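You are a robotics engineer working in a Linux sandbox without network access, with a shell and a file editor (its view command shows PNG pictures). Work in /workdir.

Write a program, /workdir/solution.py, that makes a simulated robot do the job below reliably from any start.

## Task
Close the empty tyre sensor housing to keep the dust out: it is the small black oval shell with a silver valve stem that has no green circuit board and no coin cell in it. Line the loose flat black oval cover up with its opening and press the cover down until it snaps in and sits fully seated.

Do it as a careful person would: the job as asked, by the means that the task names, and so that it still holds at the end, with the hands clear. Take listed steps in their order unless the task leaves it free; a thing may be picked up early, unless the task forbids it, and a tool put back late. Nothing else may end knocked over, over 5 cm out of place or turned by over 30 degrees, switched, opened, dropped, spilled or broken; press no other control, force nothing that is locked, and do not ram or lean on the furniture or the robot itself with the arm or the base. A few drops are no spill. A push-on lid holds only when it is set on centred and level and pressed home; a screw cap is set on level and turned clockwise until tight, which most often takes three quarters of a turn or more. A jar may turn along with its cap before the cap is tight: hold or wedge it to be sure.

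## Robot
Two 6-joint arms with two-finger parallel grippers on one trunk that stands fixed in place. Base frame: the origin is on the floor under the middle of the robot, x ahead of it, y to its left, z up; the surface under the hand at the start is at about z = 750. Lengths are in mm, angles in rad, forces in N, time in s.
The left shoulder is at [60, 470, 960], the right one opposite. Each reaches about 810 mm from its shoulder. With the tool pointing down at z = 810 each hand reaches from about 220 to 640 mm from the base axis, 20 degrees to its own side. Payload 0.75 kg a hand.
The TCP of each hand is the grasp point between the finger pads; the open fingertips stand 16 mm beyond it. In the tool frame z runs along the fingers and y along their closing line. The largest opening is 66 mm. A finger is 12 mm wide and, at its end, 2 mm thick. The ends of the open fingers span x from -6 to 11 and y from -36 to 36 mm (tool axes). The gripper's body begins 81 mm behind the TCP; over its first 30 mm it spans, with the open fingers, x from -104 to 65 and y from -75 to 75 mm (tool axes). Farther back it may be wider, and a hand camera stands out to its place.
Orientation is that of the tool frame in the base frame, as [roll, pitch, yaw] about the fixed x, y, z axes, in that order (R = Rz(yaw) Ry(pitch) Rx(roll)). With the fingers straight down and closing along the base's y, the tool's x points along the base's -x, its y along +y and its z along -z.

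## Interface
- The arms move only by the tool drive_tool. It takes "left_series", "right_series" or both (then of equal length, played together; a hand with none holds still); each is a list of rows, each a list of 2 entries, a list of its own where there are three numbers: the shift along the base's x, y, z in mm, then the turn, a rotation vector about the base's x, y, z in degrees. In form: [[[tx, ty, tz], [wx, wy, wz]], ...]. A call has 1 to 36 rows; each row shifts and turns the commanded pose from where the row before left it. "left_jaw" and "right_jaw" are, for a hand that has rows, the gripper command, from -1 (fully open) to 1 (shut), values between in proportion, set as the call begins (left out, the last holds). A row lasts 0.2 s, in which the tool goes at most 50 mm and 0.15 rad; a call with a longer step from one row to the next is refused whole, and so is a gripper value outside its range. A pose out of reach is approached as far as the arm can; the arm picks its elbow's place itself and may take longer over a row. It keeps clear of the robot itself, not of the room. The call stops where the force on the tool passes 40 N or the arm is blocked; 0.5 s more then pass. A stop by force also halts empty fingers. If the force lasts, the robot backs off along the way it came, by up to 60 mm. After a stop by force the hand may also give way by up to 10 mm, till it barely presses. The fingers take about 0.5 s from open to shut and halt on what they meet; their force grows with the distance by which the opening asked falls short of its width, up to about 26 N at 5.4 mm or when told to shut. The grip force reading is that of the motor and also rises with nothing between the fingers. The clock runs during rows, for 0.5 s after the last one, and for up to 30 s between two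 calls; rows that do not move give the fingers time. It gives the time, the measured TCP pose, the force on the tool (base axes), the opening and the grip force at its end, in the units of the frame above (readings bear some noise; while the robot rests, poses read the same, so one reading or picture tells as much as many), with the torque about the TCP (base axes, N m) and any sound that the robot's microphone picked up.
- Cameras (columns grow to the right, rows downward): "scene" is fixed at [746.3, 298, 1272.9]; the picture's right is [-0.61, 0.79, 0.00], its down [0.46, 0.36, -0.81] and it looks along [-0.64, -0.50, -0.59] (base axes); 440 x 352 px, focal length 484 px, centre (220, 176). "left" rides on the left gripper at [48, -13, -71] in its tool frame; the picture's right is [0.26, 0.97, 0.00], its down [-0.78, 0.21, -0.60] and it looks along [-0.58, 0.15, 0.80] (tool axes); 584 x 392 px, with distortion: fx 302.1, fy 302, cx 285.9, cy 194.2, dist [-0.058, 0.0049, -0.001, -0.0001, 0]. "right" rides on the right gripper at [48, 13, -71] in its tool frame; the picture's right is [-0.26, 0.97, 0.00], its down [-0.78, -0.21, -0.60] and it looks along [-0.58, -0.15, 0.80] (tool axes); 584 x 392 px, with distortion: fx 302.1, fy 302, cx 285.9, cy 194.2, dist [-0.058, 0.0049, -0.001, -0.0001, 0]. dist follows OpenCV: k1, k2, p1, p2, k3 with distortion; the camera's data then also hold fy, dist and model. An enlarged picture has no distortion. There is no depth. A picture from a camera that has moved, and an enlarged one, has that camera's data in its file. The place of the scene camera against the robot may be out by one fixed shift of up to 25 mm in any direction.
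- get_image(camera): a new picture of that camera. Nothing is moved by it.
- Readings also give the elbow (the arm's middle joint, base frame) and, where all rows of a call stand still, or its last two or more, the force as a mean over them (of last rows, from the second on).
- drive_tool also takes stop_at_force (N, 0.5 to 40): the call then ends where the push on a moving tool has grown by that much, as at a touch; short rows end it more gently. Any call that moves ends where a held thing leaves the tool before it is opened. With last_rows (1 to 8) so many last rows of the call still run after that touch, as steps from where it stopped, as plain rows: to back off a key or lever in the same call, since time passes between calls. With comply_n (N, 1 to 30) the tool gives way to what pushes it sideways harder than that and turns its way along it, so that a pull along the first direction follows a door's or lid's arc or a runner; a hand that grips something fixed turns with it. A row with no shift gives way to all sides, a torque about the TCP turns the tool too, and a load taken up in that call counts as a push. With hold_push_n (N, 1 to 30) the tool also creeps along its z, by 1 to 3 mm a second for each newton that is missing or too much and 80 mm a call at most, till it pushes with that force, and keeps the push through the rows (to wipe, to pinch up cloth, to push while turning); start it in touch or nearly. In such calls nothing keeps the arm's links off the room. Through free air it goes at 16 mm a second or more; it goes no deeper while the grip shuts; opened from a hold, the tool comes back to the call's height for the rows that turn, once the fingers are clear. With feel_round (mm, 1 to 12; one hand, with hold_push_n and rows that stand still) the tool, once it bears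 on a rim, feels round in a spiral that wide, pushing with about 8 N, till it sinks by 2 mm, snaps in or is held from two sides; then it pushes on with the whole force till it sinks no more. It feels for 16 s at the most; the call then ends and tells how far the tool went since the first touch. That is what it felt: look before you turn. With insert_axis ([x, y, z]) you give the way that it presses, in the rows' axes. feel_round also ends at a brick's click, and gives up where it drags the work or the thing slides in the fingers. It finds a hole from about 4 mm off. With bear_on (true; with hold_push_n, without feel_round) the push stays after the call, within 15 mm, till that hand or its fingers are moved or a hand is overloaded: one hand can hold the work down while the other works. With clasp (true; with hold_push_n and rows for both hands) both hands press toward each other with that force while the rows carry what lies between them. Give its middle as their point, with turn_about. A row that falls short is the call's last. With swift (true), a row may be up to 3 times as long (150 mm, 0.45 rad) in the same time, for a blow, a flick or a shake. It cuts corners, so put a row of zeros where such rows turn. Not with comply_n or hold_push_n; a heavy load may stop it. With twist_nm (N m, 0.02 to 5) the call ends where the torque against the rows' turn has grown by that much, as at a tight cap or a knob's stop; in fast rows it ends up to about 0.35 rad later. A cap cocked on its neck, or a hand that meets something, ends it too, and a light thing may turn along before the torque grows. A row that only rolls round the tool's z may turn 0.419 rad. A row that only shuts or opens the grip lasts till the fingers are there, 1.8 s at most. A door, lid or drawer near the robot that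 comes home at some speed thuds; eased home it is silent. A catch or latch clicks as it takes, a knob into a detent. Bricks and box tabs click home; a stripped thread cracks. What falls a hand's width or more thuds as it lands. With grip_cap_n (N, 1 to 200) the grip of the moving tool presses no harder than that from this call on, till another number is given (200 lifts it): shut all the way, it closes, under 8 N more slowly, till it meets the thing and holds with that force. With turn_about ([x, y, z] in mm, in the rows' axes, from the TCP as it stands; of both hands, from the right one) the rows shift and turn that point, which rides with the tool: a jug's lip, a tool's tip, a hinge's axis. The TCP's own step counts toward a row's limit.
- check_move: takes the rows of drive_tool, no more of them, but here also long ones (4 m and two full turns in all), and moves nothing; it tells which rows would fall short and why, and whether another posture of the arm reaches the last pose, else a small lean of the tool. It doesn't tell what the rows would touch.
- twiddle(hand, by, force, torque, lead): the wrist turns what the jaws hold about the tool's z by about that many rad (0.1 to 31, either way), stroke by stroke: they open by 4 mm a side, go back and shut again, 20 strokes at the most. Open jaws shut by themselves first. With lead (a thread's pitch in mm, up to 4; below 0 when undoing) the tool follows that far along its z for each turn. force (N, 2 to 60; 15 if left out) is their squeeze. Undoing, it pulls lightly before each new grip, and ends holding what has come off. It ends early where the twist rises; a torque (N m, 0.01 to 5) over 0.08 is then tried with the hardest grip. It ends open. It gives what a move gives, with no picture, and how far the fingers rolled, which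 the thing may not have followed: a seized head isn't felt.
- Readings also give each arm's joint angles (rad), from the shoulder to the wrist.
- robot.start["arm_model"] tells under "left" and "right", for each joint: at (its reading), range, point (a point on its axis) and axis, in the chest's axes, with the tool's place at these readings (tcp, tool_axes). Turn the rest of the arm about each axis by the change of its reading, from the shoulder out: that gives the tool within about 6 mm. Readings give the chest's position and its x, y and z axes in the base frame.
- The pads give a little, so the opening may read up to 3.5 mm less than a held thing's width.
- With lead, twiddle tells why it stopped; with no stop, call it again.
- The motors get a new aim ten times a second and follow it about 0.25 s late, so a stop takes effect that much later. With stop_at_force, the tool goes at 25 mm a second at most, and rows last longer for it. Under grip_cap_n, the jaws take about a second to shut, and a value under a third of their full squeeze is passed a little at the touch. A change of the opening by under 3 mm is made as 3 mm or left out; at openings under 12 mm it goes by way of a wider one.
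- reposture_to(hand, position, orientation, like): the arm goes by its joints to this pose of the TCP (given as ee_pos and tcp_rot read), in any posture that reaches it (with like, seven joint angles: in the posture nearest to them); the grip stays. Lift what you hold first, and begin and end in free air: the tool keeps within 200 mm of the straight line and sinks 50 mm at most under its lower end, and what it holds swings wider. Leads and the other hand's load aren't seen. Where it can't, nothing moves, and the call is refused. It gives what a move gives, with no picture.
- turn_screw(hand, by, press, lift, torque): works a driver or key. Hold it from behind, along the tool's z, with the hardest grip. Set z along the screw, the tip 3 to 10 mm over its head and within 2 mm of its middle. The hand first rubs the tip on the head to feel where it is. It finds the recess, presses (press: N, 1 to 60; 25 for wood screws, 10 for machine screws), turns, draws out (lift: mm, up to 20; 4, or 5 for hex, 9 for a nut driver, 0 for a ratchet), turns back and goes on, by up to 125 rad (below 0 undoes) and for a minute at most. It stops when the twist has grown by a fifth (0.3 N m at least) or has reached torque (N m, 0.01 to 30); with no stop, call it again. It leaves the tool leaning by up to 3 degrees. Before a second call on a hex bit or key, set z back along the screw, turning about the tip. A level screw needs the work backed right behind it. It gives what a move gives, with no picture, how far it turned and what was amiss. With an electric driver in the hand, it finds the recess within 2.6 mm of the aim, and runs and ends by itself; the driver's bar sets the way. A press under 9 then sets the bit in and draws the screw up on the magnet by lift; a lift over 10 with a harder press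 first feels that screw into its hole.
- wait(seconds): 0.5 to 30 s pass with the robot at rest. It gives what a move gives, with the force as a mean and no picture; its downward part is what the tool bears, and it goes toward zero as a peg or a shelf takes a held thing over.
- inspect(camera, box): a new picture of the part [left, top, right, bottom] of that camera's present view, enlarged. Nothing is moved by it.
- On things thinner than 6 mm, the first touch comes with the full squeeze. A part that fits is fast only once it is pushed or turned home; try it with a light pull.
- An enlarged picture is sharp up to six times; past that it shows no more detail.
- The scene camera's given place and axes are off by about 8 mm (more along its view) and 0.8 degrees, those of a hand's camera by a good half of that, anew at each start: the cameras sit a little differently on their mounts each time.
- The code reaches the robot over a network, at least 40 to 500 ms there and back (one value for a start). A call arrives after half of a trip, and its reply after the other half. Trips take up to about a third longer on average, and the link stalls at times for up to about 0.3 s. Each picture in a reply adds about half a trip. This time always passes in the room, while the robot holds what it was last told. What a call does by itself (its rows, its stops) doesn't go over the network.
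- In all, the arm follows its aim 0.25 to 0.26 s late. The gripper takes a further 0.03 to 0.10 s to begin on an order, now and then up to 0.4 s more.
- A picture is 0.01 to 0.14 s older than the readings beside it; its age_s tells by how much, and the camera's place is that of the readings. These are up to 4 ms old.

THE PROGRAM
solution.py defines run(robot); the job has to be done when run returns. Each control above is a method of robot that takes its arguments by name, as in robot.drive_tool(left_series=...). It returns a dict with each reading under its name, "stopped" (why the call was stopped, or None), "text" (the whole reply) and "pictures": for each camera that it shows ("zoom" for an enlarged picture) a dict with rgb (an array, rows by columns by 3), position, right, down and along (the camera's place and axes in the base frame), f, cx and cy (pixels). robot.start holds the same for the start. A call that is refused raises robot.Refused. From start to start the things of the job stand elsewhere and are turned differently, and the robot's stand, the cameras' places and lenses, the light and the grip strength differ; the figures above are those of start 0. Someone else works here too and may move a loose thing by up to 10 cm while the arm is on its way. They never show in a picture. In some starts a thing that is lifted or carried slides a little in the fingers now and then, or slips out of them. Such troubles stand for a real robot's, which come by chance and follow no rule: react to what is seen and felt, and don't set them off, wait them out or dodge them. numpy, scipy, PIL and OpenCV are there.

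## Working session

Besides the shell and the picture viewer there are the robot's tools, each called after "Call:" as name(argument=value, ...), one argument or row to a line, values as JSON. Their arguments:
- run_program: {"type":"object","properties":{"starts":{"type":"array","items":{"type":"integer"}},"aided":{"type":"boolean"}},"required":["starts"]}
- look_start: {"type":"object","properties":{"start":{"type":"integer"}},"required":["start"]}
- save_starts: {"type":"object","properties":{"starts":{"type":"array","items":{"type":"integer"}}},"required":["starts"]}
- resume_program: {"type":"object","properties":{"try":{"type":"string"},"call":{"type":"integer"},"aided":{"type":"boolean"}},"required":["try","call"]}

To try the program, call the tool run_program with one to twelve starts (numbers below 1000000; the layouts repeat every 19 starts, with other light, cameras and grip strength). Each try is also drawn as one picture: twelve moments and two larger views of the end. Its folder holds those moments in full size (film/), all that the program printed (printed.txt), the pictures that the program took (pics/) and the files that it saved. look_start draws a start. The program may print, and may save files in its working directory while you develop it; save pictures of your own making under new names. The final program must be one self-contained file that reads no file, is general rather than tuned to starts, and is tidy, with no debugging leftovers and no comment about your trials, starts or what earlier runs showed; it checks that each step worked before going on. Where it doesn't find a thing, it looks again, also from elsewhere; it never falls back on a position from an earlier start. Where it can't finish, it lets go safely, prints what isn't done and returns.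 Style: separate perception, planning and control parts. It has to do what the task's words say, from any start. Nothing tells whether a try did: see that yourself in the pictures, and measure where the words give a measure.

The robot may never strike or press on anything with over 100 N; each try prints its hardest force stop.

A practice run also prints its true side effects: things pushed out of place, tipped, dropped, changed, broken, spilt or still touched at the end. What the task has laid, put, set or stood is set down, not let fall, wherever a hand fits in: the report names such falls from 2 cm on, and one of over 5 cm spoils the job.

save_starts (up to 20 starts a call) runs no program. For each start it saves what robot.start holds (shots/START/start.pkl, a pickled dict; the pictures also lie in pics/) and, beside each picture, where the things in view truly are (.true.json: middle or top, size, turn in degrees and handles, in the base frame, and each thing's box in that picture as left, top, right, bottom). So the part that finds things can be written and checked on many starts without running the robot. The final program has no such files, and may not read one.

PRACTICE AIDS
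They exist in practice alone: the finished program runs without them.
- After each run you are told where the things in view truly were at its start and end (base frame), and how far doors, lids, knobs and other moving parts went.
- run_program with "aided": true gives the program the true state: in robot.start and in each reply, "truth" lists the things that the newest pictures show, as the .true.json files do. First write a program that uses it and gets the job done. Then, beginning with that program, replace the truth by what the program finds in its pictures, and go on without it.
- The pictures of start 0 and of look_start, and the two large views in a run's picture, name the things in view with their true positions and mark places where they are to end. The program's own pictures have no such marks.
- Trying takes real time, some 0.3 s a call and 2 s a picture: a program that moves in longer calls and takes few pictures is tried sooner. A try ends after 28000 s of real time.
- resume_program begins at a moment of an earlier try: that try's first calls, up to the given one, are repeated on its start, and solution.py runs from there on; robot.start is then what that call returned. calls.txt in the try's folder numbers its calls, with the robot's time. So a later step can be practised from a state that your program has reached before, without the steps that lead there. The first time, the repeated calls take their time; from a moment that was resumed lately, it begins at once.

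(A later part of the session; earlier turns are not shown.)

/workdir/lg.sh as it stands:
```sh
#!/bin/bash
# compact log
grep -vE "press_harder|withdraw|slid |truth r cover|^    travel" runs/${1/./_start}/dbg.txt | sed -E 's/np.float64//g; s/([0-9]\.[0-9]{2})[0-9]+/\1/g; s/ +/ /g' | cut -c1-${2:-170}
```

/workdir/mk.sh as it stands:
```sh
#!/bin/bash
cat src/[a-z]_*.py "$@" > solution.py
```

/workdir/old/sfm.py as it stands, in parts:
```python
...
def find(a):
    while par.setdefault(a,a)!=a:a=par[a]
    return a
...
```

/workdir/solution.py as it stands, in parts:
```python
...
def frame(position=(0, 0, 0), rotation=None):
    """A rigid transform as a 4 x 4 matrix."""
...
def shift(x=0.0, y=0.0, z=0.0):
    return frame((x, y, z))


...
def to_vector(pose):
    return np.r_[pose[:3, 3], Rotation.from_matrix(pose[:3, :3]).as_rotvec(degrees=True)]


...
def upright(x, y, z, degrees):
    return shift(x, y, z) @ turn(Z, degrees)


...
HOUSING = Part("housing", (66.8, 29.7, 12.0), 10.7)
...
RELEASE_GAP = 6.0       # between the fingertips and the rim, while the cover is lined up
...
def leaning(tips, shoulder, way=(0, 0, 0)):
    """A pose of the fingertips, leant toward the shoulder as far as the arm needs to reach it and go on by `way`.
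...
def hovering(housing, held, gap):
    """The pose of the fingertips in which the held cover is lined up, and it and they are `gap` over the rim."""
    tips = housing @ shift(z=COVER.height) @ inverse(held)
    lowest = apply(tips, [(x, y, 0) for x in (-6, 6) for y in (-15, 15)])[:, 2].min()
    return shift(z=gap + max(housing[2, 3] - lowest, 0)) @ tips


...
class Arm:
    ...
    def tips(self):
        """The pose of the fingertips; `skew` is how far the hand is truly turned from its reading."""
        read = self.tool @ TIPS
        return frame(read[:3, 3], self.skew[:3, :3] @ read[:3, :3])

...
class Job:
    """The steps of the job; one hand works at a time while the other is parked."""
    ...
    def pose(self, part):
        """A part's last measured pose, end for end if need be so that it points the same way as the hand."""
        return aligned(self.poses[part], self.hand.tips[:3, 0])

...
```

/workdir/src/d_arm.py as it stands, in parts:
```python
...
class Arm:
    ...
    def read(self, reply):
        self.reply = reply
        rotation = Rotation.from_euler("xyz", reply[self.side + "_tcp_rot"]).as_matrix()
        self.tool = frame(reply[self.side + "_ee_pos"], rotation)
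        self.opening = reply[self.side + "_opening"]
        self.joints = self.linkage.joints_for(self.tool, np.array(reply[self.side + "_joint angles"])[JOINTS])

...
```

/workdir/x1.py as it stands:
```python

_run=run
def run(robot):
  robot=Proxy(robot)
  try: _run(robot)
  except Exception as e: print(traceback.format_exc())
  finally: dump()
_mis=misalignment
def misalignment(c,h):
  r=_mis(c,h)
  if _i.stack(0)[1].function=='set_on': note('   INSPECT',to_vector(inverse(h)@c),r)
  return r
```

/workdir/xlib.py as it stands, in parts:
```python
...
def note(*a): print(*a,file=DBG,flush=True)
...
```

Call:
run_program(
  starts=[7,12,17,13,11,2],
  aided=true,
)

```text
start 7: the program ran to its end; ended at 1292 s after 969 calls; force stops 0; side effects: none; picture: runs/058_start7/film.png
truly, at the start (base frame, mm): empty sensor housing middle [482.0, -4.0, 763.0], turned 31.0 degrees; valve nut middle [478.0, 9.0, 764.0], turned to 0.0 degrees (shut 0.0, open 720.0); sensor cover middle [450.0, 100.0, 751.0], turned -90.0 degrees; old coin cell middle [650.0, -156.0, 753.0], turned -77.0 degrees; spares box lid middle [670.0, 176.0, 898.0], turned to -0.0 degrees (shut 0.0, open 150.0); sensor board middle [656.0, -181.0, 753.0], turned -77.0 degrees; nail brush middle [540.0, 430.0, 767.0], turned -115.0 degrees; zip bag flap middle [676.0, -56.0, 752.0], turned to -0.0 degrees (shut 0.0, open 120.0); zip bag middle [687.0, -70.0, 753.0], turned -90.0 degrees; new coin cell middle [699.0, -85.0, 753.0], turned 28.0 degrees; spares box middle [672.0, 184.0, 825.0], turned -21.0 degrees; zip bag flap middle [716.0, -157.0, 752.0], turned to -0.0 degrees (shut 0.0, open 120.0); new coin cell middle [734.0, -137.0, 755.0], turned -66.0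 degrees; zip bag middle [725.0, -171.0, 753.0], turned -90.0 degrees; zip bag middle [749.0, -123.0, 755.0], turned -90.0 degrees; new coin cell middle [738.0, -184.0, 753.0], turned -132.0 degrees
truly, at the end (base frame, mm): empty sensor housing middle [359.0, -82.0, 763.0], turned 90.0 degrees; lamp switch middle [333.0, 586.0, 786.0], slid to 12.0 (shut 0.0, open 12.0); nail brush middle [540.0, 430.0, 767.0], turned -115.0 degrees; valve nut middle [346.0, -78.0, 764.0], turned to 0.0 degrees (shut 0.0, open 720.0); sensor cover middle [380.0, -87.0, 762.0], turned -97.0 degrees; bare sensor board middle [572.0, -547.0, 753.0], turned -95.0 degrees; tester button middle [600.0, -593.0, 774.0], slid to -0.0 (shut 0.0, open 2.0)
truly, parts that move: valve nut turns from 0 (shut) to 720 (open) degrees: 0 at the start, 0 to 0 on the way, 0 at the end; spares box lid turns from 0 (shut) to 150 (open) degrees: -0 at the start, -0 to -0 on the way, -0 at the end; zip bag flap turns from 0 (shut) to 120 (open) degrees: -0 at the start, -0 to -0 on the way, -0 at the end; zip bag flap turns from 0 (shut) to 120 (open) degrees: -0 at the start, -0 to -0 on the way, -0 at the end; lamp switch slides from 0 (shut) to 12 (open) mm: 12 at the start, 12 to 12 on the way, 12 at the end; tester button slides from 0 (shut) to 2 (open) mm: -0 at the start, -0 to -0 on the way, -0 at the end; zip bag flap turns from 0 (shut) to 120 (open) degrees: -0 at the start, -0 to -0 on the way, -0 at the end; valve nut turns from 0 (shut) to 720 (open) degrees: 0 at the start, 0 to 0 on the way, 0 at the end
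Setback: PUSHED.
Setback: the cover lies askew on the housing.
Setback: the housing was not found.
Setback: the housing was not found.
Setback: the housing was not found.
Setback: the housing was not found.
Setback: the housing was not found.
Setback: the housing was not found.
Setback: the housing was not found.
Setback: the housing was not found.
Setback: the housing was not found.
Setback: the housing was not found.
Not done: the cover has not snapped into the housing.

start 12: the program ran to its end; ended at 288 s after 207 calls; force stops 0; side effects: none; picture: runs/058_start12/film.png
truly, at the start (base frame, mm): empty sensor housing middle [462.0, 0.0, 763.0], turned -20.0 degrees; valve nut middle [469.0, 11.0, 764.0], turned to 0.0 degrees (shut 0.0, open 720.0); sensor cover middle [450.0, 100.0, 751.0], turned -90.0 degrees; spares box lid middle [670.0, 176.0, 898.0], turned to -0.0 degrees (shut 0.0, open 150.0); spares box middle [672.0, 184.0, 825.0], turned -21.0 degrees; nail brush middle [540.0, 430.0, 767.0], turned -115.0 degrees; old coin cell middle [650.0, -156.0, 753.0], turned -77.0 degrees; sensor board middle [656.0, -181.0, 753.0], turned -77.0 degrees; zip bag flap middle [676.0, -56.0, 752.0], turned to -0.0 degrees (shut 0.0, open 120.0); zip bag middle [687.0, -70.0, 753.0], turned -90.0 degrees; new coin cell middle [699.0, -85.0, 753.0], turned 28.0 degrees; lamp switch middle [333.0, 586.0, 786.0], slid to 12.0 (shut 0.0, open 12.0); zip bag flap middle [716.0, -157.0, 752.0], turned to -0.0 degrees (shut 0.0, open 120.0)
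truly, at the end (base frame, mm): empty sensor housing middle [472.0, -13.0, 763.0], turned -18.0 degrees; bare sensor board middle [572.0, -547.0, 753.0], turned -95.0 degrees; tester button middle [600.0, -593.0, 774.0], slid to -0.0 (shut 0.0, open 2.0)
truly, parts that move: valve nut turns from 0 (shut) to 720 (open) degrees: 0 at the start, 0 to 0 on the way, 0 at the end; spares box lid turns from 0 (shut) to 150 (open) degrees: -0 at the start, -0 to -0 on the way, -0 at the end; zip bag flap turns from 0 (shut) to 120 (open) degrees: -0 at the start, -0 to -0 on the way, -0 at the end; lamp switch slides from 0 (shut) to 12 (open) mm: 12 at the start, 12 to 12 on the way, 12 at the end; zip bag flap turns from 0 (shut) to 120 (open) degrees: -0 at the start, -0 to -0 on the way, -0 at the end; tester button slides from 0 (shut) to 2 (open) mm: -0 at the start, -0 to -0 on the way, -0 at the end; zip bag flap turns from 0 (shut) to 120 (open) degrees: -0 at the start, -0 to -0 on the way, -0 at the end; valve nut turns from 0 (shut) to 720 (open) degrees: 0 at the start, 0 to 0 on the way, 0 at the end
Setback: the housing is not where it was.

start 17: the program ran to its end; ended at 508 s after 310 calls; force stops 0; side effects: none; picture: runs/058_start17/film.png
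truly, at the start (base frame, mm): empty sensor housing middle [452.0, -104.0, 763.0], turned 148.0 degrees; valve nut middle [442.0, -114.0, 764.0], turned to 0.0 degrees (shut 0.0, open 720.0); sensor cover middle [450.0, 100.0, 751.0], turned -90.0 degrees; old coin cell middle [650.0, -156.0, 753.0], turned -77.0 degrees; sensor board middle [656.0, -181.0, 753.0], turned -77.0 degrees; zip bag flap middle [676.0, -56.0, 752.0], turned to -0.0 degrees (shut 0.0, open 120.0); spares box lid middle [670.0, 176.0, 898.0], turned to -0.0 degrees (shut 0.0, open 150.0); zip bag middle [687.0, -70.0, 753.0], turned -90.0 degrees; new coin cell middle [699.0, -85.0, 753.0], turned 28.0 degrees; zip bag flap middle [716.0, -157.0, 752.0], turned to -0.0 degrees (shut 0.0, open 120.0); zip bag middle [725.0, -171.0, 753.0], turned -90.0 degrees; new coin cell middle [734.0, -137.0, 755.0], turned -66.0 degrees; new coin cell middle [738.0, -184.0, 753.0], turned -132.0 degrees; zip bag middle [749.0, -123.0, 755.0], turned -90.0 degrees; spares box middle [672.0, 184.0, 825.0], turned -21.0 degrees; zip bag flap middle [760.0, -111.0, 755.0], turned to -0.0 degrees (shut 0.0, open 120.0)
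truly, at the end (base frame, mm): empty sensor housing middle [458.0, -92.0, 763.0], turned 146.0 degrees; lamp switch middle [333.0, 586.0, 786.0], slid to 12.0 (shut 0.0, open 12.0); nail brush middle [540.0, 430.0, 767.0], turned -115.0 degrees; valve nut middle [448.0, -101.0, 764.0], turned to 0.0 degrees (shut 0.0, open 720.0); bare sensor board middle [572.0, -547.0, 753.0], turned -95.0 degrees; sensor cover middle [469.0, -76.0, 761.0], turned 146.0 degrees
truly, parts that move: valve nut turns from 0 (shut) to 720 (open) degrees: 0 at the start, 0 to 0 on the way, 0 at the end; zip bag flap turns from 0 (shut) to 120 (open) degrees: -0 at the start, -0 to -0 on the way, -0 at the end; spares box lid turns from 0 (shut) to 150 (open) degrees: -0 at the start, -0 to -0 on the way, -0 at the end; zip bag flap turns from 0 (shut) to 120 (open) degrees: -0 at the start, -0 to -0 on the way, -0 at the end; zip bag flap turns from 0 (shut) to 120 (open) degrees: -0 at the start, -0 to -0 on the way, -0 at the end; lamp switch slides from 0 (shut) to 12 (open) mm: 12 at the start, 12 to 12 on the way, 12 at the end; valve nut turns from 0 (shut) to 720 (open) degrees: 0 at the start, 0 to 0 on the way, 0 at the end; valve nut turns from 0 (shut) to 720 (open) degrees: 0 at the start, 0 to 0 on the way, 0 at the end
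Setback: PUSHED.
Setback: the left arm stopped in row 4 (left hand): the held thing left the tool; the commanded pose is now the measured one.
Setback: the left arm stopped in row 4 (left hand): the held thing left the tool; the commanded pose is now the measured one.

start 13: the program ran to its end; ended at 236 s after 161 calls; force stops 2, the hardest at 40 N; side effects: brown box was pushed out of place; housing empty was pushed out of place; picture: runs/058_start13/film.png
truly, at the start (base frame, mm): empty sensor housing middle [458.0, 34.0, 763.0], turned 42.0 degrees; sensor cover middle [400.0, 150.0, 751.0], turned -90.0 degrees; spares box lid middle [620.0, 226.0, 898.0], turned to -0.0 degrees (shut 0.0, open 150.0); valve nut middle [452.0, 46.0, 764.0], turned to 0.0 degrees (shut 0.0, open 720.0); spares box middle [622.0, 234.0, 825.0], turned -21.0 degrees; nail brush middle [490.0, 480.0, 767.0], turned -115.0 degrees; old coin cell middle [600.0, -106.0, 753.0], turned -77.0 degrees; sensor board middle [606.0, -131.0, 753.0], turned -77.0 degrees; zip bag middle [637.0, -20.0, 753.0], turned -90.0 degrees; new coin cell middle [649.0, -35.0, 753.0], turned 28.0 degrees; zip bag flap middle [666.0, -107.0, 752.0], turned to -0.0 degrees (shut 0.0, open 120.0); new coin cell middle [684.0, -87.0, 755.0], turned -66.0 degrees; zip bag middle [675.0, -121.0, 753.0], turned -90.0 degrees; zip bag middle [699.0, -73.0, 755.0], turned -90.0 degrees; new coin cell middle [688.0, -134.0, 753.0], turned -132.0 degrees; zip bag flap middle [710.0, -61.0, 755.0], turned to -0.0 degrees (shut 0.0, open 120.0)
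truly, at the end (base frame, mm): empty sensor housing middle [557.0, 50.0, 763.0], turned 42.0 degrees; sensor cover middle [400.0, 150.0, 751.0], turned -90.0 degrees; bare sensor board middle [522.0, -497.0, 753.0], turned -95.0 degrees; tester button middle [550.0, -543.0, 774.0], slid to -0.0 (shut 0.0, open 2.0); new coin cell middle [511.0, -602.0, 753.0], turned -50.0 degrees; cell tester middle [600.0, -535.0, 764.0], turned -90.0 degrees; reader switch middle [559.0, -630.0, 777.0], slid to 0.0 (shut 0.0, open 12.0); sponge middle [565.0, 620.0, 766.0]
truly, parts that move: spares box lid turns from 0 (shut) to 150 (open) degrees: -0 at the start, -0 to -0 on the way, -0 at the end; valve nut turns from 0 (shut) to 720 (open) degrees: 0 at the start, 0 to 0 on the way, 0 at the end; zip bag flap turns from 0 (shut) to 120 (open) degrees: -0 at the start, -0 to -0 on the way, -0 at the end; zip bag flap turns from 0 (shut) to 120 (open) degrees: -0 at the start, -0 to -0 on the way, -0 at the end; lamp switch slides from 0 (shut) to 12 (open) mm: 12 at the start, 12 to 12 on the way, 12 at the end; zip bag flap turns from 0 (shut) to 120 (open) degrees: -0 at the start, -0 to -0 on the way, -0 at the end; tester button slides from 0 (shut) to 2 (open) mm: -0 at the start, -0 to -0 on the way, -0 at the end; reader switch slides from 0 (shut) to 12 (open) mm: 0 at the start, 0 to 0 on the way, 0 at the end
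Setback: the right arm stopped in row 23 (right hand): the force on the tool passed its limit at 40 N (the readings are from after the stop); the commanded pose is now the measured one.
Setback: the left arm fell short.
Setback: the left arm fell short.
Setback: the left arm fell short.
Setback: the left arm fell short.
Setback: the left arm fell short.
Setback: the left arm fell short.
Setback: the left arm stopped in row 4 (left hand): the force on the tool passed its limit at 40 N (the readings are from after the stop); the commanded pose is now the measured one.
Setback: the left arm fell short.
Setback: the left arm fell short.
Setback: the left arm fell short.
Setback: the left arm fell short.
Not done: the cover has not snapped into the housing.

start 11: the program ran to its end; ended at 296 s after 245 calls; force stops 0; side effects: none; picture: runs/058_start11/film.png
truly, at the start (base frame, mm): empty sensor housing middle [523.0, -104.0, 763.0], turned 123.0 degrees; sensor cover middle [400.0, 100.0, 751.0], turned -90.0 degrees; spares box lid middle [620.0, 176.0, 898.0], turned to -0.0 degrees (shut 0.0, open 150.0); spares box middle [622.0, 184.0, 825.0], turned -21.0 degrees; valve nut middle [510.0, -108.0, 764.0], turned to 0.0 degrees (shut 0.0, open 720.0); thread spool middle [664.0, 168.0, 774.0], turned -90.0 degrees; nail brush middle [490.0, 430.0, 767.0], turned -115.0 degrees; zip bag flap middle [626.0, -56.0, 752.0], turned to -0.0 degrees (shut 0.0, open 120.0); old coin cell middle [600.0, -156.0, 753.0], turned -77.0 degrees; sensor board middle [606.0, -181.0, 753.0], turned -77.0 degrees; zip bag middle [637.0, -70.0, 753.0], turned -90.0 degrees; old coin cell middle [696.0, -13.0, 755.0], turned -83.0 degrees;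 new coin cell middle [649.0, -85.0, 753.0], turned 28.0 degrees; open tyre sensor middle [716.0, -24.0, 763.0], turned -83.0 degrees; sensor board middle [699.0, -38.0, 755.0], turned -83.0 degrees; valve nut middle [730.0, -28.0, 765.0], turned to 0.0 degrees (shut 0.0, open 720.0)
truly, at the end (base frame, mm): empty sensor housing middle [529.0, -86.0, 763.0], turned 124.0 degrees; bare sensor board middle [522.0, -547.0, 753.0], turned -95.0 degrees; tester button middle [550.0, -593.0, 774.0], slid to -0.0 (shut 0.0, open 2.0); sponge middle [565.0, 570.0, 766.0]; spares box lid middle [620.0, 176.0, 898.0], turned to -0.0 degrees (shut 0.0, open 150.0); new coin cell middle [511.0, -652.0, 753.0], turned -50.0 degrees; valve nut middle [517.0, -90.0, 764.0], turned to 0.0 degrees (shut 0.0, open 720.0); spares box middle [622.0, 184.0, 825.0], turned -21.0 degrees
truly, parts that move: spares box lid turns from 0 (shut) to 150 (open) degrees: -0 at the start, -0 to -0 on the way, -0 at the end; valve nut turns from 0 (shut) to 720 (open) degrees: 0 at the start, 0 to 0 on the way, 0 at the end; zip bag flap turns from 0 (shut) to 120 (open) degrees: -0 at the start, -0 to -0 on the way, -0 at the end; valve nut turns from 0 (shut) to 720 (open) degrees: 0 at the start, 0 to 0 on the way, 0 at the end; valve nut turns from 0 (shut) to 720 (open) degrees: 0 at the start, 0 to 0 on the way, 0 at the end; zip bag flap turns from 0 (shut) to 120 (open) degrees: -0 at the start, -0 to -0 on the way, -0 at the end; zip bag flap turns from 0 (shut) to 120 (open) degrees: -0 at the start, -0 to -0 on the way, -0 at the end; lamp switch slides from 0 (shut) to 12 (open) mm: 12 at the start, 12 to 12 on the way, 12 at the end
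Setback: PUSHED.
Setback: the cover sits badly in the fingers.

start 2: the program ran to its end; ended at 294 s after 217 calls; force stops 0; side effects: none; picture: runs/058_start2/film.png
truly, at the start (base frame, mm): empty sensor housing middle [418.0, -16.0, 763.0], turned -87.0 degrees; spares box lid middle [620.0, 176.0, 898.0], turned to -0.0 degrees (shut 0.0, open 150.0); sensor cover middle [400.0, 100.0, 751.0], turned -90.0 degrees; nail brush middle [490.0, 430.0, 767.0], turned -115.0 degrees; spares box middle [622.0, 184.0, 825.0], turned -21.0 degrees; valve nut middle [431.0, -19.0, 764.0], turned to 0.0 degrees (shut 0.0, open 720.0); old coin cell middle [600.0, -156.0, 753.0], turned -77.0 degrees; sensor board middle [606.0, -181.0, 753.0], turned -77.0 degrees; sponge middle [565.0, 570.0, 766.0]; zip bag flap middle [626.0, -56.0, 752.0], turned to -0.0 degrees (shut 0.0, open 120.0); zip bag middle [637.0, -70.0, 753.0], turned -90.0 degrees; new coin cell middle [649.0, -85.0, 753.0], turned 28.0 degrees; zip bag flap middle [666.0, -157.0, 752.0], turned to -0.0 degrees (shut 0.0, open 120.0); new coin cell middle [684.0, -137.0, 755.0], turned -66.0 degrees; zip bag middle [675.0, -171.0, 753.0], turned -90.0 degrees; old coin cell middle [696.0, -13.0, 755.0], turned -83.0 degrees
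truly, at the end (base frame, mm): empty sensor housing middle [427.0, -18.0, 763.0], turned -87.0 degrees; nail brush middle [490.0, 430.0, 767.0], turned -115.0 degrees; bare sensor board middle [522.0, -547.0, 753.0], turned -95.0 degrees; tester button middle [550.0, -593.0, 774.0], slid to -0.0 (shut 0.0, open 2.0); sponge middle [565.0, 570.0, 766.0]; spares box lid middle [620.0, 176.0, 898.0], turned to -0.0 degrees (shut 0.0, open 150.0); new coin cell middle [511.0, -652.0, 753.0], turned -50.0 degrees; marker pen middle [490.0, 680.0, 759.0], turned -15.0 degrees; sensor cover middle [408.0, -19.0, 761.0], turned -87.0 degrees; spares box middle [622.0, 184.0, 825.0], turned -21.0 degrees
truly, parts that move: spares box lid turns from 0 (shut) to 150 (open) degrees: -0 at the start, -0 to -0 on the way, -0 at the end; valve nut turns from 0 (shut) to 720 (open) degrees: 0 at the start, 0 to 0 on the way, 0 at the end; zip bag flap turns from 0 (shut) to 120 (open) degrees: -0 at the start, -0 to -0 on the way, -0 at the end; zip bag flap turns from 0 (shut) to 120 (open) degrees: -0 at the start, -0 to -0 on the way, -0 at the end; lamp switch slides from 0 (shut) to 12 (open) mm: 12 at the start, 12 to 12 on the way, 12 at the end; tester button slides from 0 (shut) to 2 (open) mm: -0 at the start, -0 to -0 on the way, -0 at the end; zip bag flap turns from 0 (shut) to 120 (open) degrees: -0 at the start, -0 to -0 on the way, -0 at the end; valve nut turns from 0 (shut) to 720 (open) degrees: 0 at the start, 0 to 0 on the way, 0 at the end
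Setback: PUSHED.
```

```bash
cd /workdir; ./lg.sh 058.7 150 | sed -n '/PUSHED/,$p' | awk '/askew/{c++} {print} c&&++n>32{exit}' | grep -v "no cover"
```

```text
PUSHED
SETBACK PUSHED
[12] c42 r scan<survey<take_s hous 16/87 rel [-272.68 -87.51 -229.37 2.76 0.12 -151.99] abs [528.9 -19.6 762.3] 28.0 [0.7 0.8]
[13] c43 r scan<survey<take_s hous 1/37 rel [-114.27 -87.05 -228.48 0.89 -0.81 -14.97] abs [370.5 -20. 760.7] 165.0 [0. 0.]
[14] c44 r scan<survey<take_s hous 2/51 rel [-109.31 169.52 -231.91 -1.39 -1.24 177.02] abs [ 365.5 -276.5 753.7] -3.0 [0. 0.]
[15] c45 r scan<survey<take_s hous 11/73 rel [-294.5 -99.78 -244.51 3.4 -1.14 -128.07] abs [551. -7.2 747.7] 51.9 [1.8 0.9]
[17] c49 l scan<survey<take_s hous 8/87 rel [-204.89 24.32 -215.87 -1.57 5.28 92.83] abs [457.2 85.3 758.2] -87.0 [2.4 4.6]
[17] c49 l scan<survey<take_s cove 0.93 rel [-203.32 24.14 -213.73 -1.46 4.41 -91.45] abs [455.7 85.5 760.3] 88.4 [-3.6 1.5]
[18] c50 l scan<survey<take_s hous 7/87 rel [-200.95 39.17 -229.75 -0.17 3.1 -106.71] abs [453.2 70.5 744.2] 73.2 [-2. 1.2]
[19] c51 l scan<survey<take_s hous 8/87 rel [-204.12 6.83 -223.97 0.66 -1.34 84.46] abs [456.4 102.8 750.2] -95.6 [-0.5 -1. ]
[20] c52 l scan<survey<take_s hous 3/54 rel [-110.92 87.29 -225.75 -1.68 4.65 -164.96] abs [363.2 22.4 748.2] 15.0 [-3. -0.7]
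[21] c53 l scan<survey<take_s hous 4/64 rel [-131.75 -131.71 -226.77 2.94 -1.28 5.67] abs [384.1 241.4 748.3] -174.4 [ 2.5 -1.5]
[23] c56 l scan<survey<take_s hous 6/87 rel [ -97.64 18.78 -199.57 1.67 -3.39 97.23] abs [454.3 101.1 776.4] -82.7 [-1.5 -2.7]
[24] c57 l scan<survey<take_s hous 7/87 rel [ -87.26 8.3 -203.48 0.43 0.31 72.34] abs [444. 111.6 772.6] -107.7 [0.1 0.3]
[25] c58 l scan<survey<take_s hous 9/87 rel [-291.87 -87.74 -220.57 -1.78 -2.15 0.82] abs [648.5 207.6 755.1] -179.2 [-2.2 -2.4]
[26] c59 l scan<survey<take_s hous 1/59 rel [-124.48 82.55 -228.67 0.48 -0.49 165.03] abs [481. 37.5 746.7] -15.0 [0. 0.]
[27] c60 l scan<survey<take_s hous 7/59 rel [-141.55 -136.98 -233.6 -3.15 1.11 -4.23] abs [498.2 257. 743.1] 175.7 [-3.5 0.7]
[29] c64 r scan<survey<take_s hous 7/87 rel [ -66.83 -239.89 -225.97 0.13 -1.51 -85.99] abs [427. 118.9 750.4] 94.0 [ 0.9 -0.6]
[30] c65 r scan<survey<take_s hous 6/87 rel [ -57.15 -222.64 -203.03 -0.49 -0.22 -101.55] abs [417.2 101.8 773.4] 78.4 [-0.3 -0.2]
[31] c66 r scan<survey<take_s hous 5/72 rel [ -58.85 -262.07 -212.8 0.27 -1.12 84.09] abs [419. 141.2 763.4] -95.9 [-0.4 -1.2]
[32] c67 r scan<survey<take_s hous 4/65 rel [-111.24 160.35 -223.92 -0.71 -0.7 -168.9 ] abs [ 471.1 -281.3 754.3] 11.1 [ 0.1 -0.6]
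[33] c68 r scan<survey<take_s hous 3/16 rel [-114.42 -86.61 -203.24 1.88 -1.1 -170.27] abs [474.4 -34.3 773.9] 9.7 [0.6 1.1]
[35] c71 r scan<survey<take_s hous 13/87 rel [-253.67 -15.7 -224.27 3.09 3.94 27.72] abs [551.7 -5.3 750.9] -152.1 [4.1 2.4]
[36] c72 r scan<survey<take_s hous 3/18 rel [ -97.44 -102.09 -205.63 -0.29 2.51 -173.99] abs [395.5 80.9 770.3] 6.1 [-2. 0.5]
[37] c73 r scan<survey<take_s hous 0/30 rel [ -99.72 186.67 -231.39 0.66 0.72 164.9 ] abs [ 398. -208. 746.7] -15.0 [0. 0.]
[38] c74 r scan<survey<take_s hous 10/87 rel [-253.32 -20.36 -218.04 -1.78 -0.99 -139.9 ] abs [551.4 -0.6 757.1] 40.2 [ 0.2 -0.9]
[40] c78 l scan<survey<take_s hous 7/87 rel [-156.35 -64.74 -219.94 2.93 2.65 92.26] abs [458.8 88.3 754.5] -87.8 [3. 0.1]
[41] c79 l scan<survey<take_s hous 66/87 rel [-299.31 54.9 -200.01 2.03 2.43 28.77] abs [601.8 -31.7 772.4] -151.3 [2. 1.6]
[42] c82 r overlook<draw_near hous 74/87 rel [ -7.84 4.15 -107.78 0.5 -26.47 -1.45] abs [595.2 -20.7 758.1] -151.8 [-5.2 -1.4]
[43] c84 r slide<draw_nearer< hous 62/70 rel [ 24.96 11.82 -42.31 7.26 -34.45 -0.07] abs [605.4 -28.9 761.4] -152.0 [0.4 0.4]
[44] c86 r slide<draw_nearer< hous 61/75 rel [ 16.81 5.57 -23.59 7.17 -35.47 -0.47] abs [605.8 -29.6 761.7] -152.4 [0. 0.3]
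 grip 0 -> 0.0 [-0.94 -0.85 -3.42]
 settle 92 [-1.13 -0.05 -1.93 -0.35 0.62 -0. ]
 truth housing [589.0, 1.0, 763.0] 29.0 0 [750.0, 776.0]
 touch moved [ 9.59 7.46 -10.76 0.23 -0.34 0.04] z 756.95 [-22.16, -16.76, 5.19]
 truth housing [500.0, -61.0, 763.0] 32.0 0 [750.0, 776.0]
 touch moved [-83.68 -65.77 -0.62 1.62 -2.21 0.05] z 756.33 [3.19, 0.93, 9.81]
 truth housing [497.0, -65.0, 763.0] 31.0 0 [750.0, 776.0]
[45] c101 r overlook<draw_near hous 76/87 rel [ -58.21 -34.77 -103.99 -6.02 -2.28 1.85] abs [496.8 -76.7 761.1] -150.5 [-6.4 -1.5]
[46] c103 r slide<draw_nearer< hous 71/78 rel [ 6.56 2.25 -59.3 1.54 -8.32 0.15] abs [507.3 -85.3 761.6] -150.3 [0.3 0.6]
[47] c105 r slide<draw_nearer< hous 76/87 rel [ 3.98 2.46 -31.75 2.14 -9.05 -0.31] abs [508.2 -85.7 763.5] -150.8 [ 0.4 -0.3]
 grip 0 -> 0.0 [-0.93 -0.83 -4.19]
 settle 111 [-0.17 0.91 0.3 -0.22 0.34 0.19]
 truth housing [499.0, -63.0, 763.0] 31.0 0 [750.0, 776.0]
 touch moved [ 0.99 0.86 -8.9 -0.15 0.04 -0.09] z 755.1 [-6.72, -5.99, 7.36]
 truth housing [484.0, -74.0, 763.0] 31.0 0 [750.0, 776.0]
 touch moved [-13.48 -11.48 -0.56 0.72 -1.12 -0.08] z 754.54 [15.83, 12.41, 8.89]
 truth housing [483.0, -75.0, 763.0] 31.0 0 [750.0, 776.0]
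[48] c119 r overlook<draw_near hous 79/87 rel [ -48.31 -17.1 -103.62 -6.41 -1.73 0.08] abs [482.5 -87.1 758.8] -150.6 [-6.3 -1.7]
[49] c122 l overlook<draw_near cove 1.0 rel [ -35.67 0.18 -108.71 -3.38 -0.5 -0.06] abs [453.7 96.8 752.4] 88.8 [-2.6 -1. ]
[50] c124 l pick_up<fetch<pers cove 1.0 rel [-19.73 0.29 -41.85 -0.43 0.69 0.02] abs [448.4 94.4 753.7] 88.4 [-0.2 0.7]
[51] c126 l pick_up<fetch<pers cove 1.0 rel [-19.09 1.13 -20.53 -0.21 0.87 -0.11] abs [448.5 94.8 753.5] 88.3 [-0.2 0.5]
 settle 128 [ 0.31 0.24 -1.97 0.03 0.08 -0.03]
[52] c129 l pick_up<fetch<pers cove 1.0 rel [-17.78 0.15 -9.45 -0.36 0.02 -0.11] abs [448. 95.4 753.9] 88.2 [-0.4 0. ]
 touch moved [ -0.22 0.33 -10.89 0.11 0.11 -0.12] z 750.36 [0.87, -0.4, 8.15]
[53] c132 l pick_up<fetch<pers cove 1.0 rel [-18.7 -0.43 2.83 -0.23 0.57 -0.09] abs [448.2 95.1 753.2] 88.1 [-0.1 0.6]
 grip 0 -> 28.1 [-2.08 -0.37 -0.19]
 grip 0 -> 27.0 [-0.01 -0.2 -0. ]
[54] c139 l measure_hold<pick_ cove [0.99, 0.99, 0.99, 0.99, 0.99] rel [-19.51 -0.28 2.01 -0.4 0.32 0.8 ] abs [447. 91.7 792.8] 89.1 [0.1 0.1]
 touch moved [ 0.44 -0.75 -10.62 -0.18 -0.11 -0.11] z 750.46 [-3.42, 6.01, 7.52]
 grip 40 -> 39.8 [ 2.27 -0.13 0.29]
[55] c152 r overlook<draw_near hous 75/87 rel [-43.34 -13.02 -96.59 -6.65 -1.11 -0.01] abs [482.9 -87.7 758.9] -150.6 [-6.4 -1.6]
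[56] c154 r overlook<draw_near cove 0.96 rel [ -58.06 -6.07 -103.7 -8.36 -6.22 -178.89] abs [346.5 10.3 750.5] 90.6 [ 4.6 -4.9]
[57] c156 r pick_up<fetch<pers cove 0.94 rel [-17.79 0.59 -38.92 -3.64 0.17 178.79] abs [357. 1.2 754.8] 89.3 [-0.2 2.3]
[58] c158 r pick_up<fetch<pers cove 0.92 rel [-17.9 -0.9 -22.78 -1.54 -0.13 179.4 ] abs [357.6 2.5 754.5] 89.2 [-0.5 0.8]
 settle 161 [ 0.51 0.14 -1.53 -0.24 0.18 -0. ]
[59] c162 r pick_up<fetch<pers cove 0.95 rel [-18.49 0.67 -9.9 -1.17 -0.05 179.85] abs [357.7 2.5 754.3] 89.0 [-0.2 0.5]
 touch moved [ 0.02 -0.23 -6.39 -0.12 -0.06 -0.01] z 752.55 [-0.28, -1.63, 8.54]
[60] c165 r pick_up<fetch<pers cove 0.94 rel [-20.89 2.32 1.75 -0.46 -0.48 179.85] abs [358.3 2.7 754.4] 88.9 [-0.3 -0. ]
 grip 0 -> 28.1 [-3.55 0.55 -0.48]
 grip 0 -> 27.4 [-0.13 0.22 -0. ]
[61] c172 r measure_hold<pick_ cove [0.98, 0.98, 0.98, 0.98, 0.44] rel [-21.57 1.76 1.85 0.33 -0.01 -5.56] abs [353.8 6.4 792.7] -95.9 [-0.5 0.2]
[62] c175 r line_up<persist hous 51/57 rel [ 14.32 -1.18 -28.76 0.09 -6.37 -6.19] abs [493.2 -94.4 761.2] -150.9 [-1.3 1.2]
[64] c178 r measure_hold<line_ cove [0.86, 0.4, 0.86, 0.85, 0.87] rel [-21.58 -0.18 1.74 0.8 -5.3 -0.68] abs [515.1 -82.3 782.7] -146.3 [-0.1 0.5]
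[65] c180 r line_up<persist hous 52/52 rel [ 10.38 0.45 -22.16 0.98 -6.69 -1.04] abs [493.3 -95.6 761.1] -151.2 [-0.1 -0.3]
[66] c182 r watch<descend<line hous rim d [-1. -0.09] rel [ -8.23 0.06 -17.33 0.74 -5. -0.67] abs [494.2 -95. 761. ] -151.2 [0. 0.]
[67] c184 r watch<descend<line hous rim d [0.61 0.47] rel [-19.28 0.4 -13.4 0.74 -4.74 -0.46] abs [493.9 -95.7 761. ] -151.2 [0. 0.]
[68] c188 r watch<descend<line hous rim d [-0.26 0.14] rel [-20.88 0.33 -8.78 0.74 -5.28 -0.81] abs [494.2 -95.7 761. ] -151.2 [0. 0.]
 grip 34 -> 33.8 [ 0.32 -0.23 0.7 ]
[69] c191 r set_on<persist cove 0.75 rel [-21.31 0.66 -7. 0.82 -5.49 -2.7 ] abs [494.9 -96.1 763.5] -153.1 [ 0.1 -0.2]
 INSPECT [-0.43 0.71 2.51 0.11 -0.22 -1.9 ] ((0.42), (1.70))
SETBACK the cover lies askew on the housing
[71] c197 r scan<survey<take_s hous 10/87 rel [-181.31 -25.94 -225.23 0.86 -2.68 -148.96] abs [431.5 -80.3 763.7] 31.2 [ 2.8 -0.7]
[71] c197 r scan<survey<take_s cove 0.84 rel [-208.84 -21.21 -245.86 3.46 -5.39 -150.05] abs [459.1 -84.6 743.2] 30.1 [5.2 0.7]
[72] c198 r scan<survey<take_s hous 3/33 rel [-131.24 -84.12 -221.24 -3.95 1.73 -172.89] abs [381.2 -22.4 768.5] 7.3 [-0.3 -2.9]
[73] c199 r scan<survey<take_s hous 1/45 rel [-114.05 170.68 -231.48 -0.26 -1.52 167.79] abs [ 365. -277. 753.7] -12.0 [0. 0.]
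[74] c200 r scan<survey<take_s hous 9/87 rel [-171.22 -10.67 -215.35 -0.59 -1.7 50.49] abs [421.4 -95.8 773.3] -129.3 [-1.6 -0.3]
[76] c204 l scan<survey<take_s hous 1/63 rel [-119.67 82.81 -231.33 -0.24 0.16 -167.91] abs [371. 31.5 746.7] 12.0 [0. 0.]
[77] c205 l scan<survey<take_s hous 3/49 rel [-137.64 -131.51 -209.14 2.02 -4.22 165.74] abs [389.4 245.8 769.2] -14.3 [-2.7 -1.5]
[79] c208 l scan<survey<take_s hous 11/61 rel [-135.78 220.81 -212.74 1.13 1.47 29.58] abs [ 495.1 -100.5 766.9] -150.5 [1.3 1.2]
[80] c209 l scan<survey<take_s hous 1/50 rel [-140.43 82.31 -212.41 0.02 0.31 -173.91] abs [500. 38. 767.7] 6.0 [0. 0.]
[81] c210 l scan<survey<take_s hous 3/42 rel [-124.35 -138.8 -219.44 -0.04 -0.3 9.21] abs [484.3 259.2 761.5] -170.9 [-0.3 -0.3]
[82] c211 l scan<survey<take_s hous 6/78 rel [-128.89 227.43 -229.54 1.5 -0.45 141.19] abs [ 488.2 -107. 750. ] -38.9 [ 0.2 -1.1]
[83] c212 l scan<survey<take_s hous 10/87 rel [-279.49 -81.78 -203.98 0.49 0.16 -152.85] abs [639.3 201.8 776.7] 27.1 [0.2 0.3]
[85] c216 r scan<survey<take_s hous 9/87 rel [ -89.58 -47.8 -230.58 1.2 -0.35 -162.16] abs [454. -73.4 746.8] 18.0 [0. 0.8]
[86] c217 r scan<survey<take_s hous 11/87 rel [ -64.13 -30.18 -197.36 9.47 -4.82 -157.69] abs [428.5 -90.9 780.1] 22.4 [4.3 6. ]
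[87] c218 r scan<survey<take_s hous 4/76 rel [-128.64 159.84 -232.9 5.84 1.6 -175.61] abs [ 493.6 -280.9 745.7] 4.4 [-1.2 3.8]
[88] c219 r scan<survey<take_s hous 6/47 rel [ -95.99 -93.69 -234.13 -4.13 -1.35 84.41] abs [460.3 -27.5 743. ] -95.5 [-3.5 1.3]
[89] c220 r scan<survey<take_s hous 8/87 rel [-110.94 -54.04 -212.14 -1.33 -1.69 18.74] abs [475.3 -67. 765.3] -161.1 [-1.2 -1.4]
[91] c223 r scan<survey<take_s hous 11/87 rel [-156.62 56.77 -225.28 3.52 0.71 -159.15] abs [455.5 -76.3 752.2] 21.0 [0.1 2.7]
[92] c224 r scan<survey<take_s hous 3/17 rel [-114.92 -98.18 -230.4 -1.15 0.92 2. ] abs [413.2 78.5 747.4] -177.8 [-1.2 0.8]
[93] c225 r scan<survey<take_s hous 3/29 rel [-101.75 170.22 -213.77 4.44 -2.68 2.68] abs [ 401.1 -190. 763.7] -177.2 [ 4.3 -2.9]
[94] c226 r scan<survey<take_s hous 8/87 rel [-158.75 37.75 -229.12 -4.71 3.65 -140.18] abs [457.5 -57.3 748.4] 40.0 [-3.7 -2.4]
[96] c230 l scan<survey<take_s hous 2/65 rel [-109.88 81.76 -226.1 -1.8 1. 167.6 ] abs [410.9 -57. 744.4] -12.3 [1. 1.6]
[97] c231 l scan<survey<take_s hous 3/37 rel [-102.11 -164.24 -208.92 -2.38 -1.19 57. ] abs [402.8 188.8 763.7] -122.9 [-3. 0.4]
[99] c234 l scan<survey<take_s hous 4/45 rel [-141.06 83.26 -214.65 3.48 5.26 -164.63] abs [540. 136.4 761. ] 15.0 [-3. 3.1]
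[101] c238 r scan<survey<take_s hous 15/81 rel [ -72.81 -146.5 -206.16 -7.58 -1.46 30.12] abs [470.8 -74.4 770.1] -149.8 [-7.5 0.1]
[102] c239 r scan<survey<take_s hous 7/87 rel [ -61.34 -144.28 -212.34 -3.44 -0.88 -132.82] abs [459.3 -76.7 764. ] 47.3 [-0.4 -2.3]
[103] c240 r scan<survey<take_s hous 6/59 rel [ -96.64 -147.11 -215.91 1.24 0.92 -162.12] abs [494.6 -73.8 760.2] 18.0 [-0.7 1.4]
[104] c241 r scan<survey<take_s hous 5/40 rel [ -85.73 -97.38 -201.23 4.65 -1.7 -94.44] abs [ 483.9 -123.5 775.3] 85.7 [4.2 2.4]
[105] c242 r scan<survey<take_s hous 10/87 rel [-208.53 -64.69 -209.9 0.06 -0.56 -16.42] abs [ 606.7 -156.1 766. ] 163.7 [ 0.5 -0.8]
[107] c245 r scan<survey<take_s hous 3/24 rel [-104.79 -96.66 -229.93 -0.08 -4.02 -8.3 ] abs [ 324.7 -123. 750.5] 171.3 [ 0. -4.2]
[109] c249 l scan<survey<take_s hous 4/43 rel [-127.61 81.97 -209.09 0.64 3.32 -165.56] abs [342.9 141.8 766.1] 14.4 [-1.7 0.9]
[110] c252 r find_crowded<take_ cove mark rel [-41.05 -14.23 -90.12 -13.9 28.31 173.84] abs [483.7 -88.5 764. ] 27.0 [18. 9.9]
```

```bash
cd /workdir; grep -vE "press_harder|slid |scan<|no cover|travel . \[ ?(250|360|300|400|220)\." runs/058_start7/dbg.txt | sed -E 's/np.float64//g; s/([0-9]\.[0-9]{2})[0-9]+/\1/g; s/ +/ /g' | cut -c1-150 | sed -n '/INSPECT/,$p' | head -60
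```

```text
 INSPECT [-0.43 0.71 2.51 0.11 -0.22 -1.9 ] ((0.42), (1.70))
SETBACK the cover lies askew on the housing
 withdraw 795 [ 0.75 1.62 26.35 0.43 -0.54 0.08]
 travel r [ 476. -105. 860.] -150 err [ 1. 0.6 1.6 0.2 -0.3 0.1]
 travel r [ 455. -117. 860.] -151 err [ 0.4 -2.5 -5.8 -0.6 0.3 0.1]
[110] c252 r find_crowded<take_ cove mark rel [-41.05 -14.23 -90.12 -13.9 28.31 173.84] abs [483.7 -88.5 764. ] 27.0 [18. 9.9]
[110] c252 r find_crowded<take_ hous 12/22 rel [-39.88 -14.52 -91.24 -2.6 1.53 -0.69] abs [482.5 -88.8 762.8] -151.8 [-2.3 0.9]
 travel r [484. -88. 849.] -153 err [ 1. -0.6 -2.5 0. 0.2 0.2]
[111] c254 r separate<take_stoc cove mark rel [ 4.83 3.05 -90.81 6.07 1.68 -177.12] abs [486.5 -89.5 755.5] 30.0 [0. 0.]
 grip_place -17.30 [-1.19 0.27 1.11 0. 0. -1.19] -1.48
 travel r [501. -81. 816.] -150 err [-1.2 -3.4 -0.2 -0.3 0.5 -0.1]
[112] c256 r straddle<take_off< cove mark rel [ 21.35 3.21 -52.46 13.13 2.81 -179.4 ] abs [489.3 -92.3 760.2] 30.0 [0. 0.]
 travel r [504. -84. 792.] -150 err [-0.3 -0.5 0.1 -0.4 -0.1 0.1]
[113] c258 r straddle<take_off< cove mark rel [ 19.85 4.37 -34.1 -13.93 -2.21 179.34] abs [493.4 -94.5 755.5] 30.0 [0. 0.]
 travel r [508. -86. 770.] -150 err [-0.7 -0.1 -2.1 0. 0.2 0.1]
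 settle 260 [ 0.38 -0.47 -0.63 -0.07 -0.14 -0.06]
 travel r [508. -85. 766.] -150 err [-0.3 0.4 -2.7 0. 0. 0. ]
 truth housing [482.0, -78.0, 763.0] 36.0 0 [750.0, 776.0]
 touch moved [ 0.6 1.13 -11.08 -0.2 0.35 0.29] z 752.35 [-17.03, -14.64, 6.78]
 touch moved [ 0.33 0.32 -0.01 0.06 -0.1 -0. ] z 752.34 [-15.84, -13.73, 8.29]
 truth housing [479.0, -74.0, 763.0] 40.0 0 [750.0, 776.0]
 grip 0 -> 30.9 [ 0.6 2.67 -0.23]
 grip 0 -> 30.9 [0. 0. 0.]
 grip 0 -> 30.9 [0. 0. 0.]
 grip 0 -> 30.8 [-0.08 0.07 -0. ]
 grip 0 -> 30.3 [-0.08 0.17 -0. ]
 grip 37.3 -> 37.1 [ 1.21 -2.54 0.3 ]
 withdraw 791 [ 3.55 2.11 39.05 0.69 -0.86 -0.14]
 travel r [509. -81. 769.] -150 err [ 0.2 -0.2 2. 0.1 -0.2 -0.2]
 settle 283 [-0.26 -0.38 0.43 -0.52 0.56 0.6 ]
 settle 293 [-0.67 -0.54 -0.25 -0.8 0.93 0.19]
 truth housing [479.0, -74.0, 763.0] 38.0 0 [750.0, 776.0]
 truth housing [480.0, -74.0, 763.0] 37.0 0 [750.0, 776.0]
 grip 0 -> 28.1 [-0.92 -0.43 -1.4 ]
 truth housing [480.0, -74.0, 763.0] 36.0 0 [750.0, 776.0]
 grip 0 -> 27.2 [ 0.1 -0.1 0. ]
 truth housing [480.0, -74.0, 786.0] 35.0 1 [773.0, 799.0]
 truth housing [482.0, -74.0, 787.0] 35.0 1 [774.0, 800.0]
 truth housing [481.0, -74.0, 789.0] 35.0 1 [776.0, 803.0]
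 travel r [510. -81. 792.] -149 err [-0.7 0.1 -3.3 -0.2 0.4 -0.1]
 withdraw 789 [ 0.41 -0.33 27.04 -0.78 0.67 0.05]
 truth housing [346.0, -52.0, 791.0] 36.0 2 [777.0, 804.0]
 travel r [375. -59. 792.] -150 err [-0.3 -0.9 -2.2 -0.4 0.1 0.2]
 truth housing [364.0, -76.0, 801.0] 93.0 12 [780.0, 821.0]
 travel r [375. -59. 792.] -90 err [ 3.8 0.3 3.7 0.7 -0.3 -0.7]
 truth housing [359.0, -77.0, 770.0] 94.0 12 [750.0, 791.0]
 travel r [375. -59. 764.] -90 err [-0.7 -0.1 0.7 -0.1 -0.3 0.6]
 truth housing [359.0, -77.0, 769.0] 95.0 12 [748.0, 789.0]
 travel r [374. -59. 762.] -89 err [-0.1 0. 1.6 0.1 -0.1 0.1]
 truth housing [359.0, -78.0, 763.0] 94.0 0 [750.0, 776.0]
 touch moved [ 0.17 -0.33 -2.19 -0.12 0.11 -0. ] z 761.61 [-4.91, -6.87, 7.83]
 truth housing [359.0, -82.0, 763.0] 90.0 0 [750.0, 776.0]
 grip 40 -> 40.1 [-0.54 -0.95 -2.88]
 withdraw 791 [ 0.99 1.75 32.38 0.17 0. -0.06]
 travel r [375. -58. 860.] -89 err [ 0.4 0.4 -4.8 -0.5 0.4 -0. ]
 truth r cover [380.0, -87.0, 762.0] -97.0 0 [760.0, 763.0]
 travel r [ 443. -110. 862.] -152 err [ 0.3 -3.5 -10.3 -0.5 0.3 -0.3]
[159] no resting cover
SETBACK the housing was not found
 withdraw 853 [-0.99 1.04 1.24 -0.19 0.35 0.11]
```

```bash
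cd /workdir; python3 - <<'E'
import glob,re,numpy as np
rows=[]
for d in sorted(glob.glob('runs/0[345]*_start*')):
    try:t=open(d+'/dbg.txt').read()
    except: continue
    for m in re.finditer(r'INSPECT \[(.*?)\](.*)\n',t):
        v=np.array(m.group(1).split(),float)
        rest=t[m.end():]
        a=rest.find('heard: snap');b=rest.find('SETBACK')
        out='snap' if a>=0 and (b<0 or a<b) else rest[b+8:rest.find('\n',b)] if b>=0 else '?'
        rows.append((d[5:],v,abs(v[0]),abs(v[1])+30*np.radians(abs(v[5])),out))
print(len(rows),sum(r[4]=='snap' for r in rows))
for r in rows:
    if r[4]!='snap' or r[2]>1.2 or r[3]>1.0: print(r[0],r[1],round(r[2],2),round(r[3],2),r[4])
E
grep -l "did not snap" runs/*/printed.txt; grep -l askew runs/*/printed.txt
```

```text
89 73
030_start2 [-0.13  2.16  1.54  0.04  0.03 -0.4 ] 0.13 2.37 ?
030_start22 [-1.34  0.73  2.49  0.12 -0.14  5.04] 1.34 3.37 snap
030_start22 [-1.21  1.07  1.42 -0.04 -0.34  5.28] 1.21 3.83 ?
039_start0 [ 0.6  -0.01  1.5   0.03 -0.48 -0.27] 0.6 0.15 ?
039_start1 [ 0.45  0.27  1.55  0.08 -0.27 -0.17] 0.45 0.36 ?
039_start22 [ 0.41 -0.38  1.43  0.26 -0.51  1.02] 0.41 0.91 ?
039_start4 [-1.52  0.34  2.61  0.97 -0.81  2.97] 1.52 1.9 snap
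039_start4 [-1.04  0.19  1.64  0.08  0.41 -1.01] 1.04 0.72 ?
039_start8 [ 1.15  0.82  1.29  0.33 -1.66  0.34] 1.15 1.0 ?
040_start11 [ 3.68  1.79  1.5   0.39 -0.02  2.85] 3.68 3.28 ?
040_start12 [-1.15 -0.85  1.35  0.06 -0.53  0.6 ] 1.15 1.16 ?
040_start13 [-0.04 -1.51  1.6   0.27  0.14 -0.01] 0.04 1.52 ?
040_start15 [-0.94 -0.76  1.48 -0.2  -0.06  0.41] 0.94 0.97 ?
040_start2 [-0.29 -0.29  1.6  -0.26  0.07 -1.31] 0.29 0.98 ?
040_start7 [-0.12 -2.28  1.43  0.32 -0.06  2.35] 0.12 3.51 ?
041_start11 [-0.74  0.04  2.47  0.08  0.12 -0.27] 0.74 0.18 the cover lies askew on the housing
045_start3 [-1.14  1.34  2.54  0.46 -0.04 -0.41] 1.14 1.55 the cover lies askew on the housing
046_start111 [ 0.11 -0.21  2.51  0.31 -0.5   1.69] 0.11 1.09 snap
048_start120 [ 1.61 -0.31  2.73 -0.12  1.84  0.46] 1.61 0.55 snap
049_start140 [-1.36 -0.3   2.65  0.16  0.53 -0.3 ] 1.36 0.46 snap
049_start163 [-0.05 -0.04  2.46 -0.1   0.28 -2.45] 0.05 1.32 snap
058_start17 [-1.23 -0.23  2.45  0.2  -0.19  0.13] 1.23 0.3 snap
058_start7 [-0.43  0.71  2.51  0.11 -0.22 -1.9 ] 0.43 1.7 the cover lies askew on the housing
runs/041_start11/printed.txt
runs/045_start3/printed.txt
runs/051_start9/printed.txt
runs/052_start14/printed.txt
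runs/058_start7/printed.txt
```

```bash
cd /workdir; cat > x13.py <<'E'

# deliberate misalignment, then press regardless
OFF=[frame()];N=[0];RNG=[None]
_hover=Job.hover
def hover(self,ahead,gap):
    return leaning(hovering(self.pose(HOUSING)@OFF[0]@shift(-ahead),self.hand.held,gap),self.hand.shoulder)
Job.hover=hover
def lined_up(self):
    hand=self.hand
    along,across=_mis0(hand.tips@hand.held,self.pose(HOUSING)@OFF[0])
    return along<0.8 and across<0.6 and abs(hand.tips[2,3]-self.hover(0,RELEASE_GAP)[2,3])<2.5
_mis0=misalignment
Job.lined_up=lined_up
_lu=Job.line_up
def line_up(self):
    if RNG[0] is None: RNG[0]=np.random.default_rng(int(abs(self.home[0,3]*1000)))
    r=RNG[0];N[0]+=1
    if N[0]<=2:
        total=r.uniform(1.6,3.2);share=r.uniform(0,1)
        OFF[0]=upright(r.uniform(-2.5,2.5),r.choice([-1,1])*total*share,0,r.choice([-1,1])*np.degrees(total*(1-share)/30))
    else: OFF[0]=frame()
    note('OFFSET',to_vector(OFF[0]))
    _lu(self)
Job.line_up=line_up
_so=Job.set_on
def set_on(self):
    try:_so(self)
    except Setback: note('IGNORED')
Job.set_on=set_on
E
./mk.sh xlib.py x13.py x1.py; python3 -c "import ast;ast.parse(open('solution.py').read())"
```

```text
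(no output)
```

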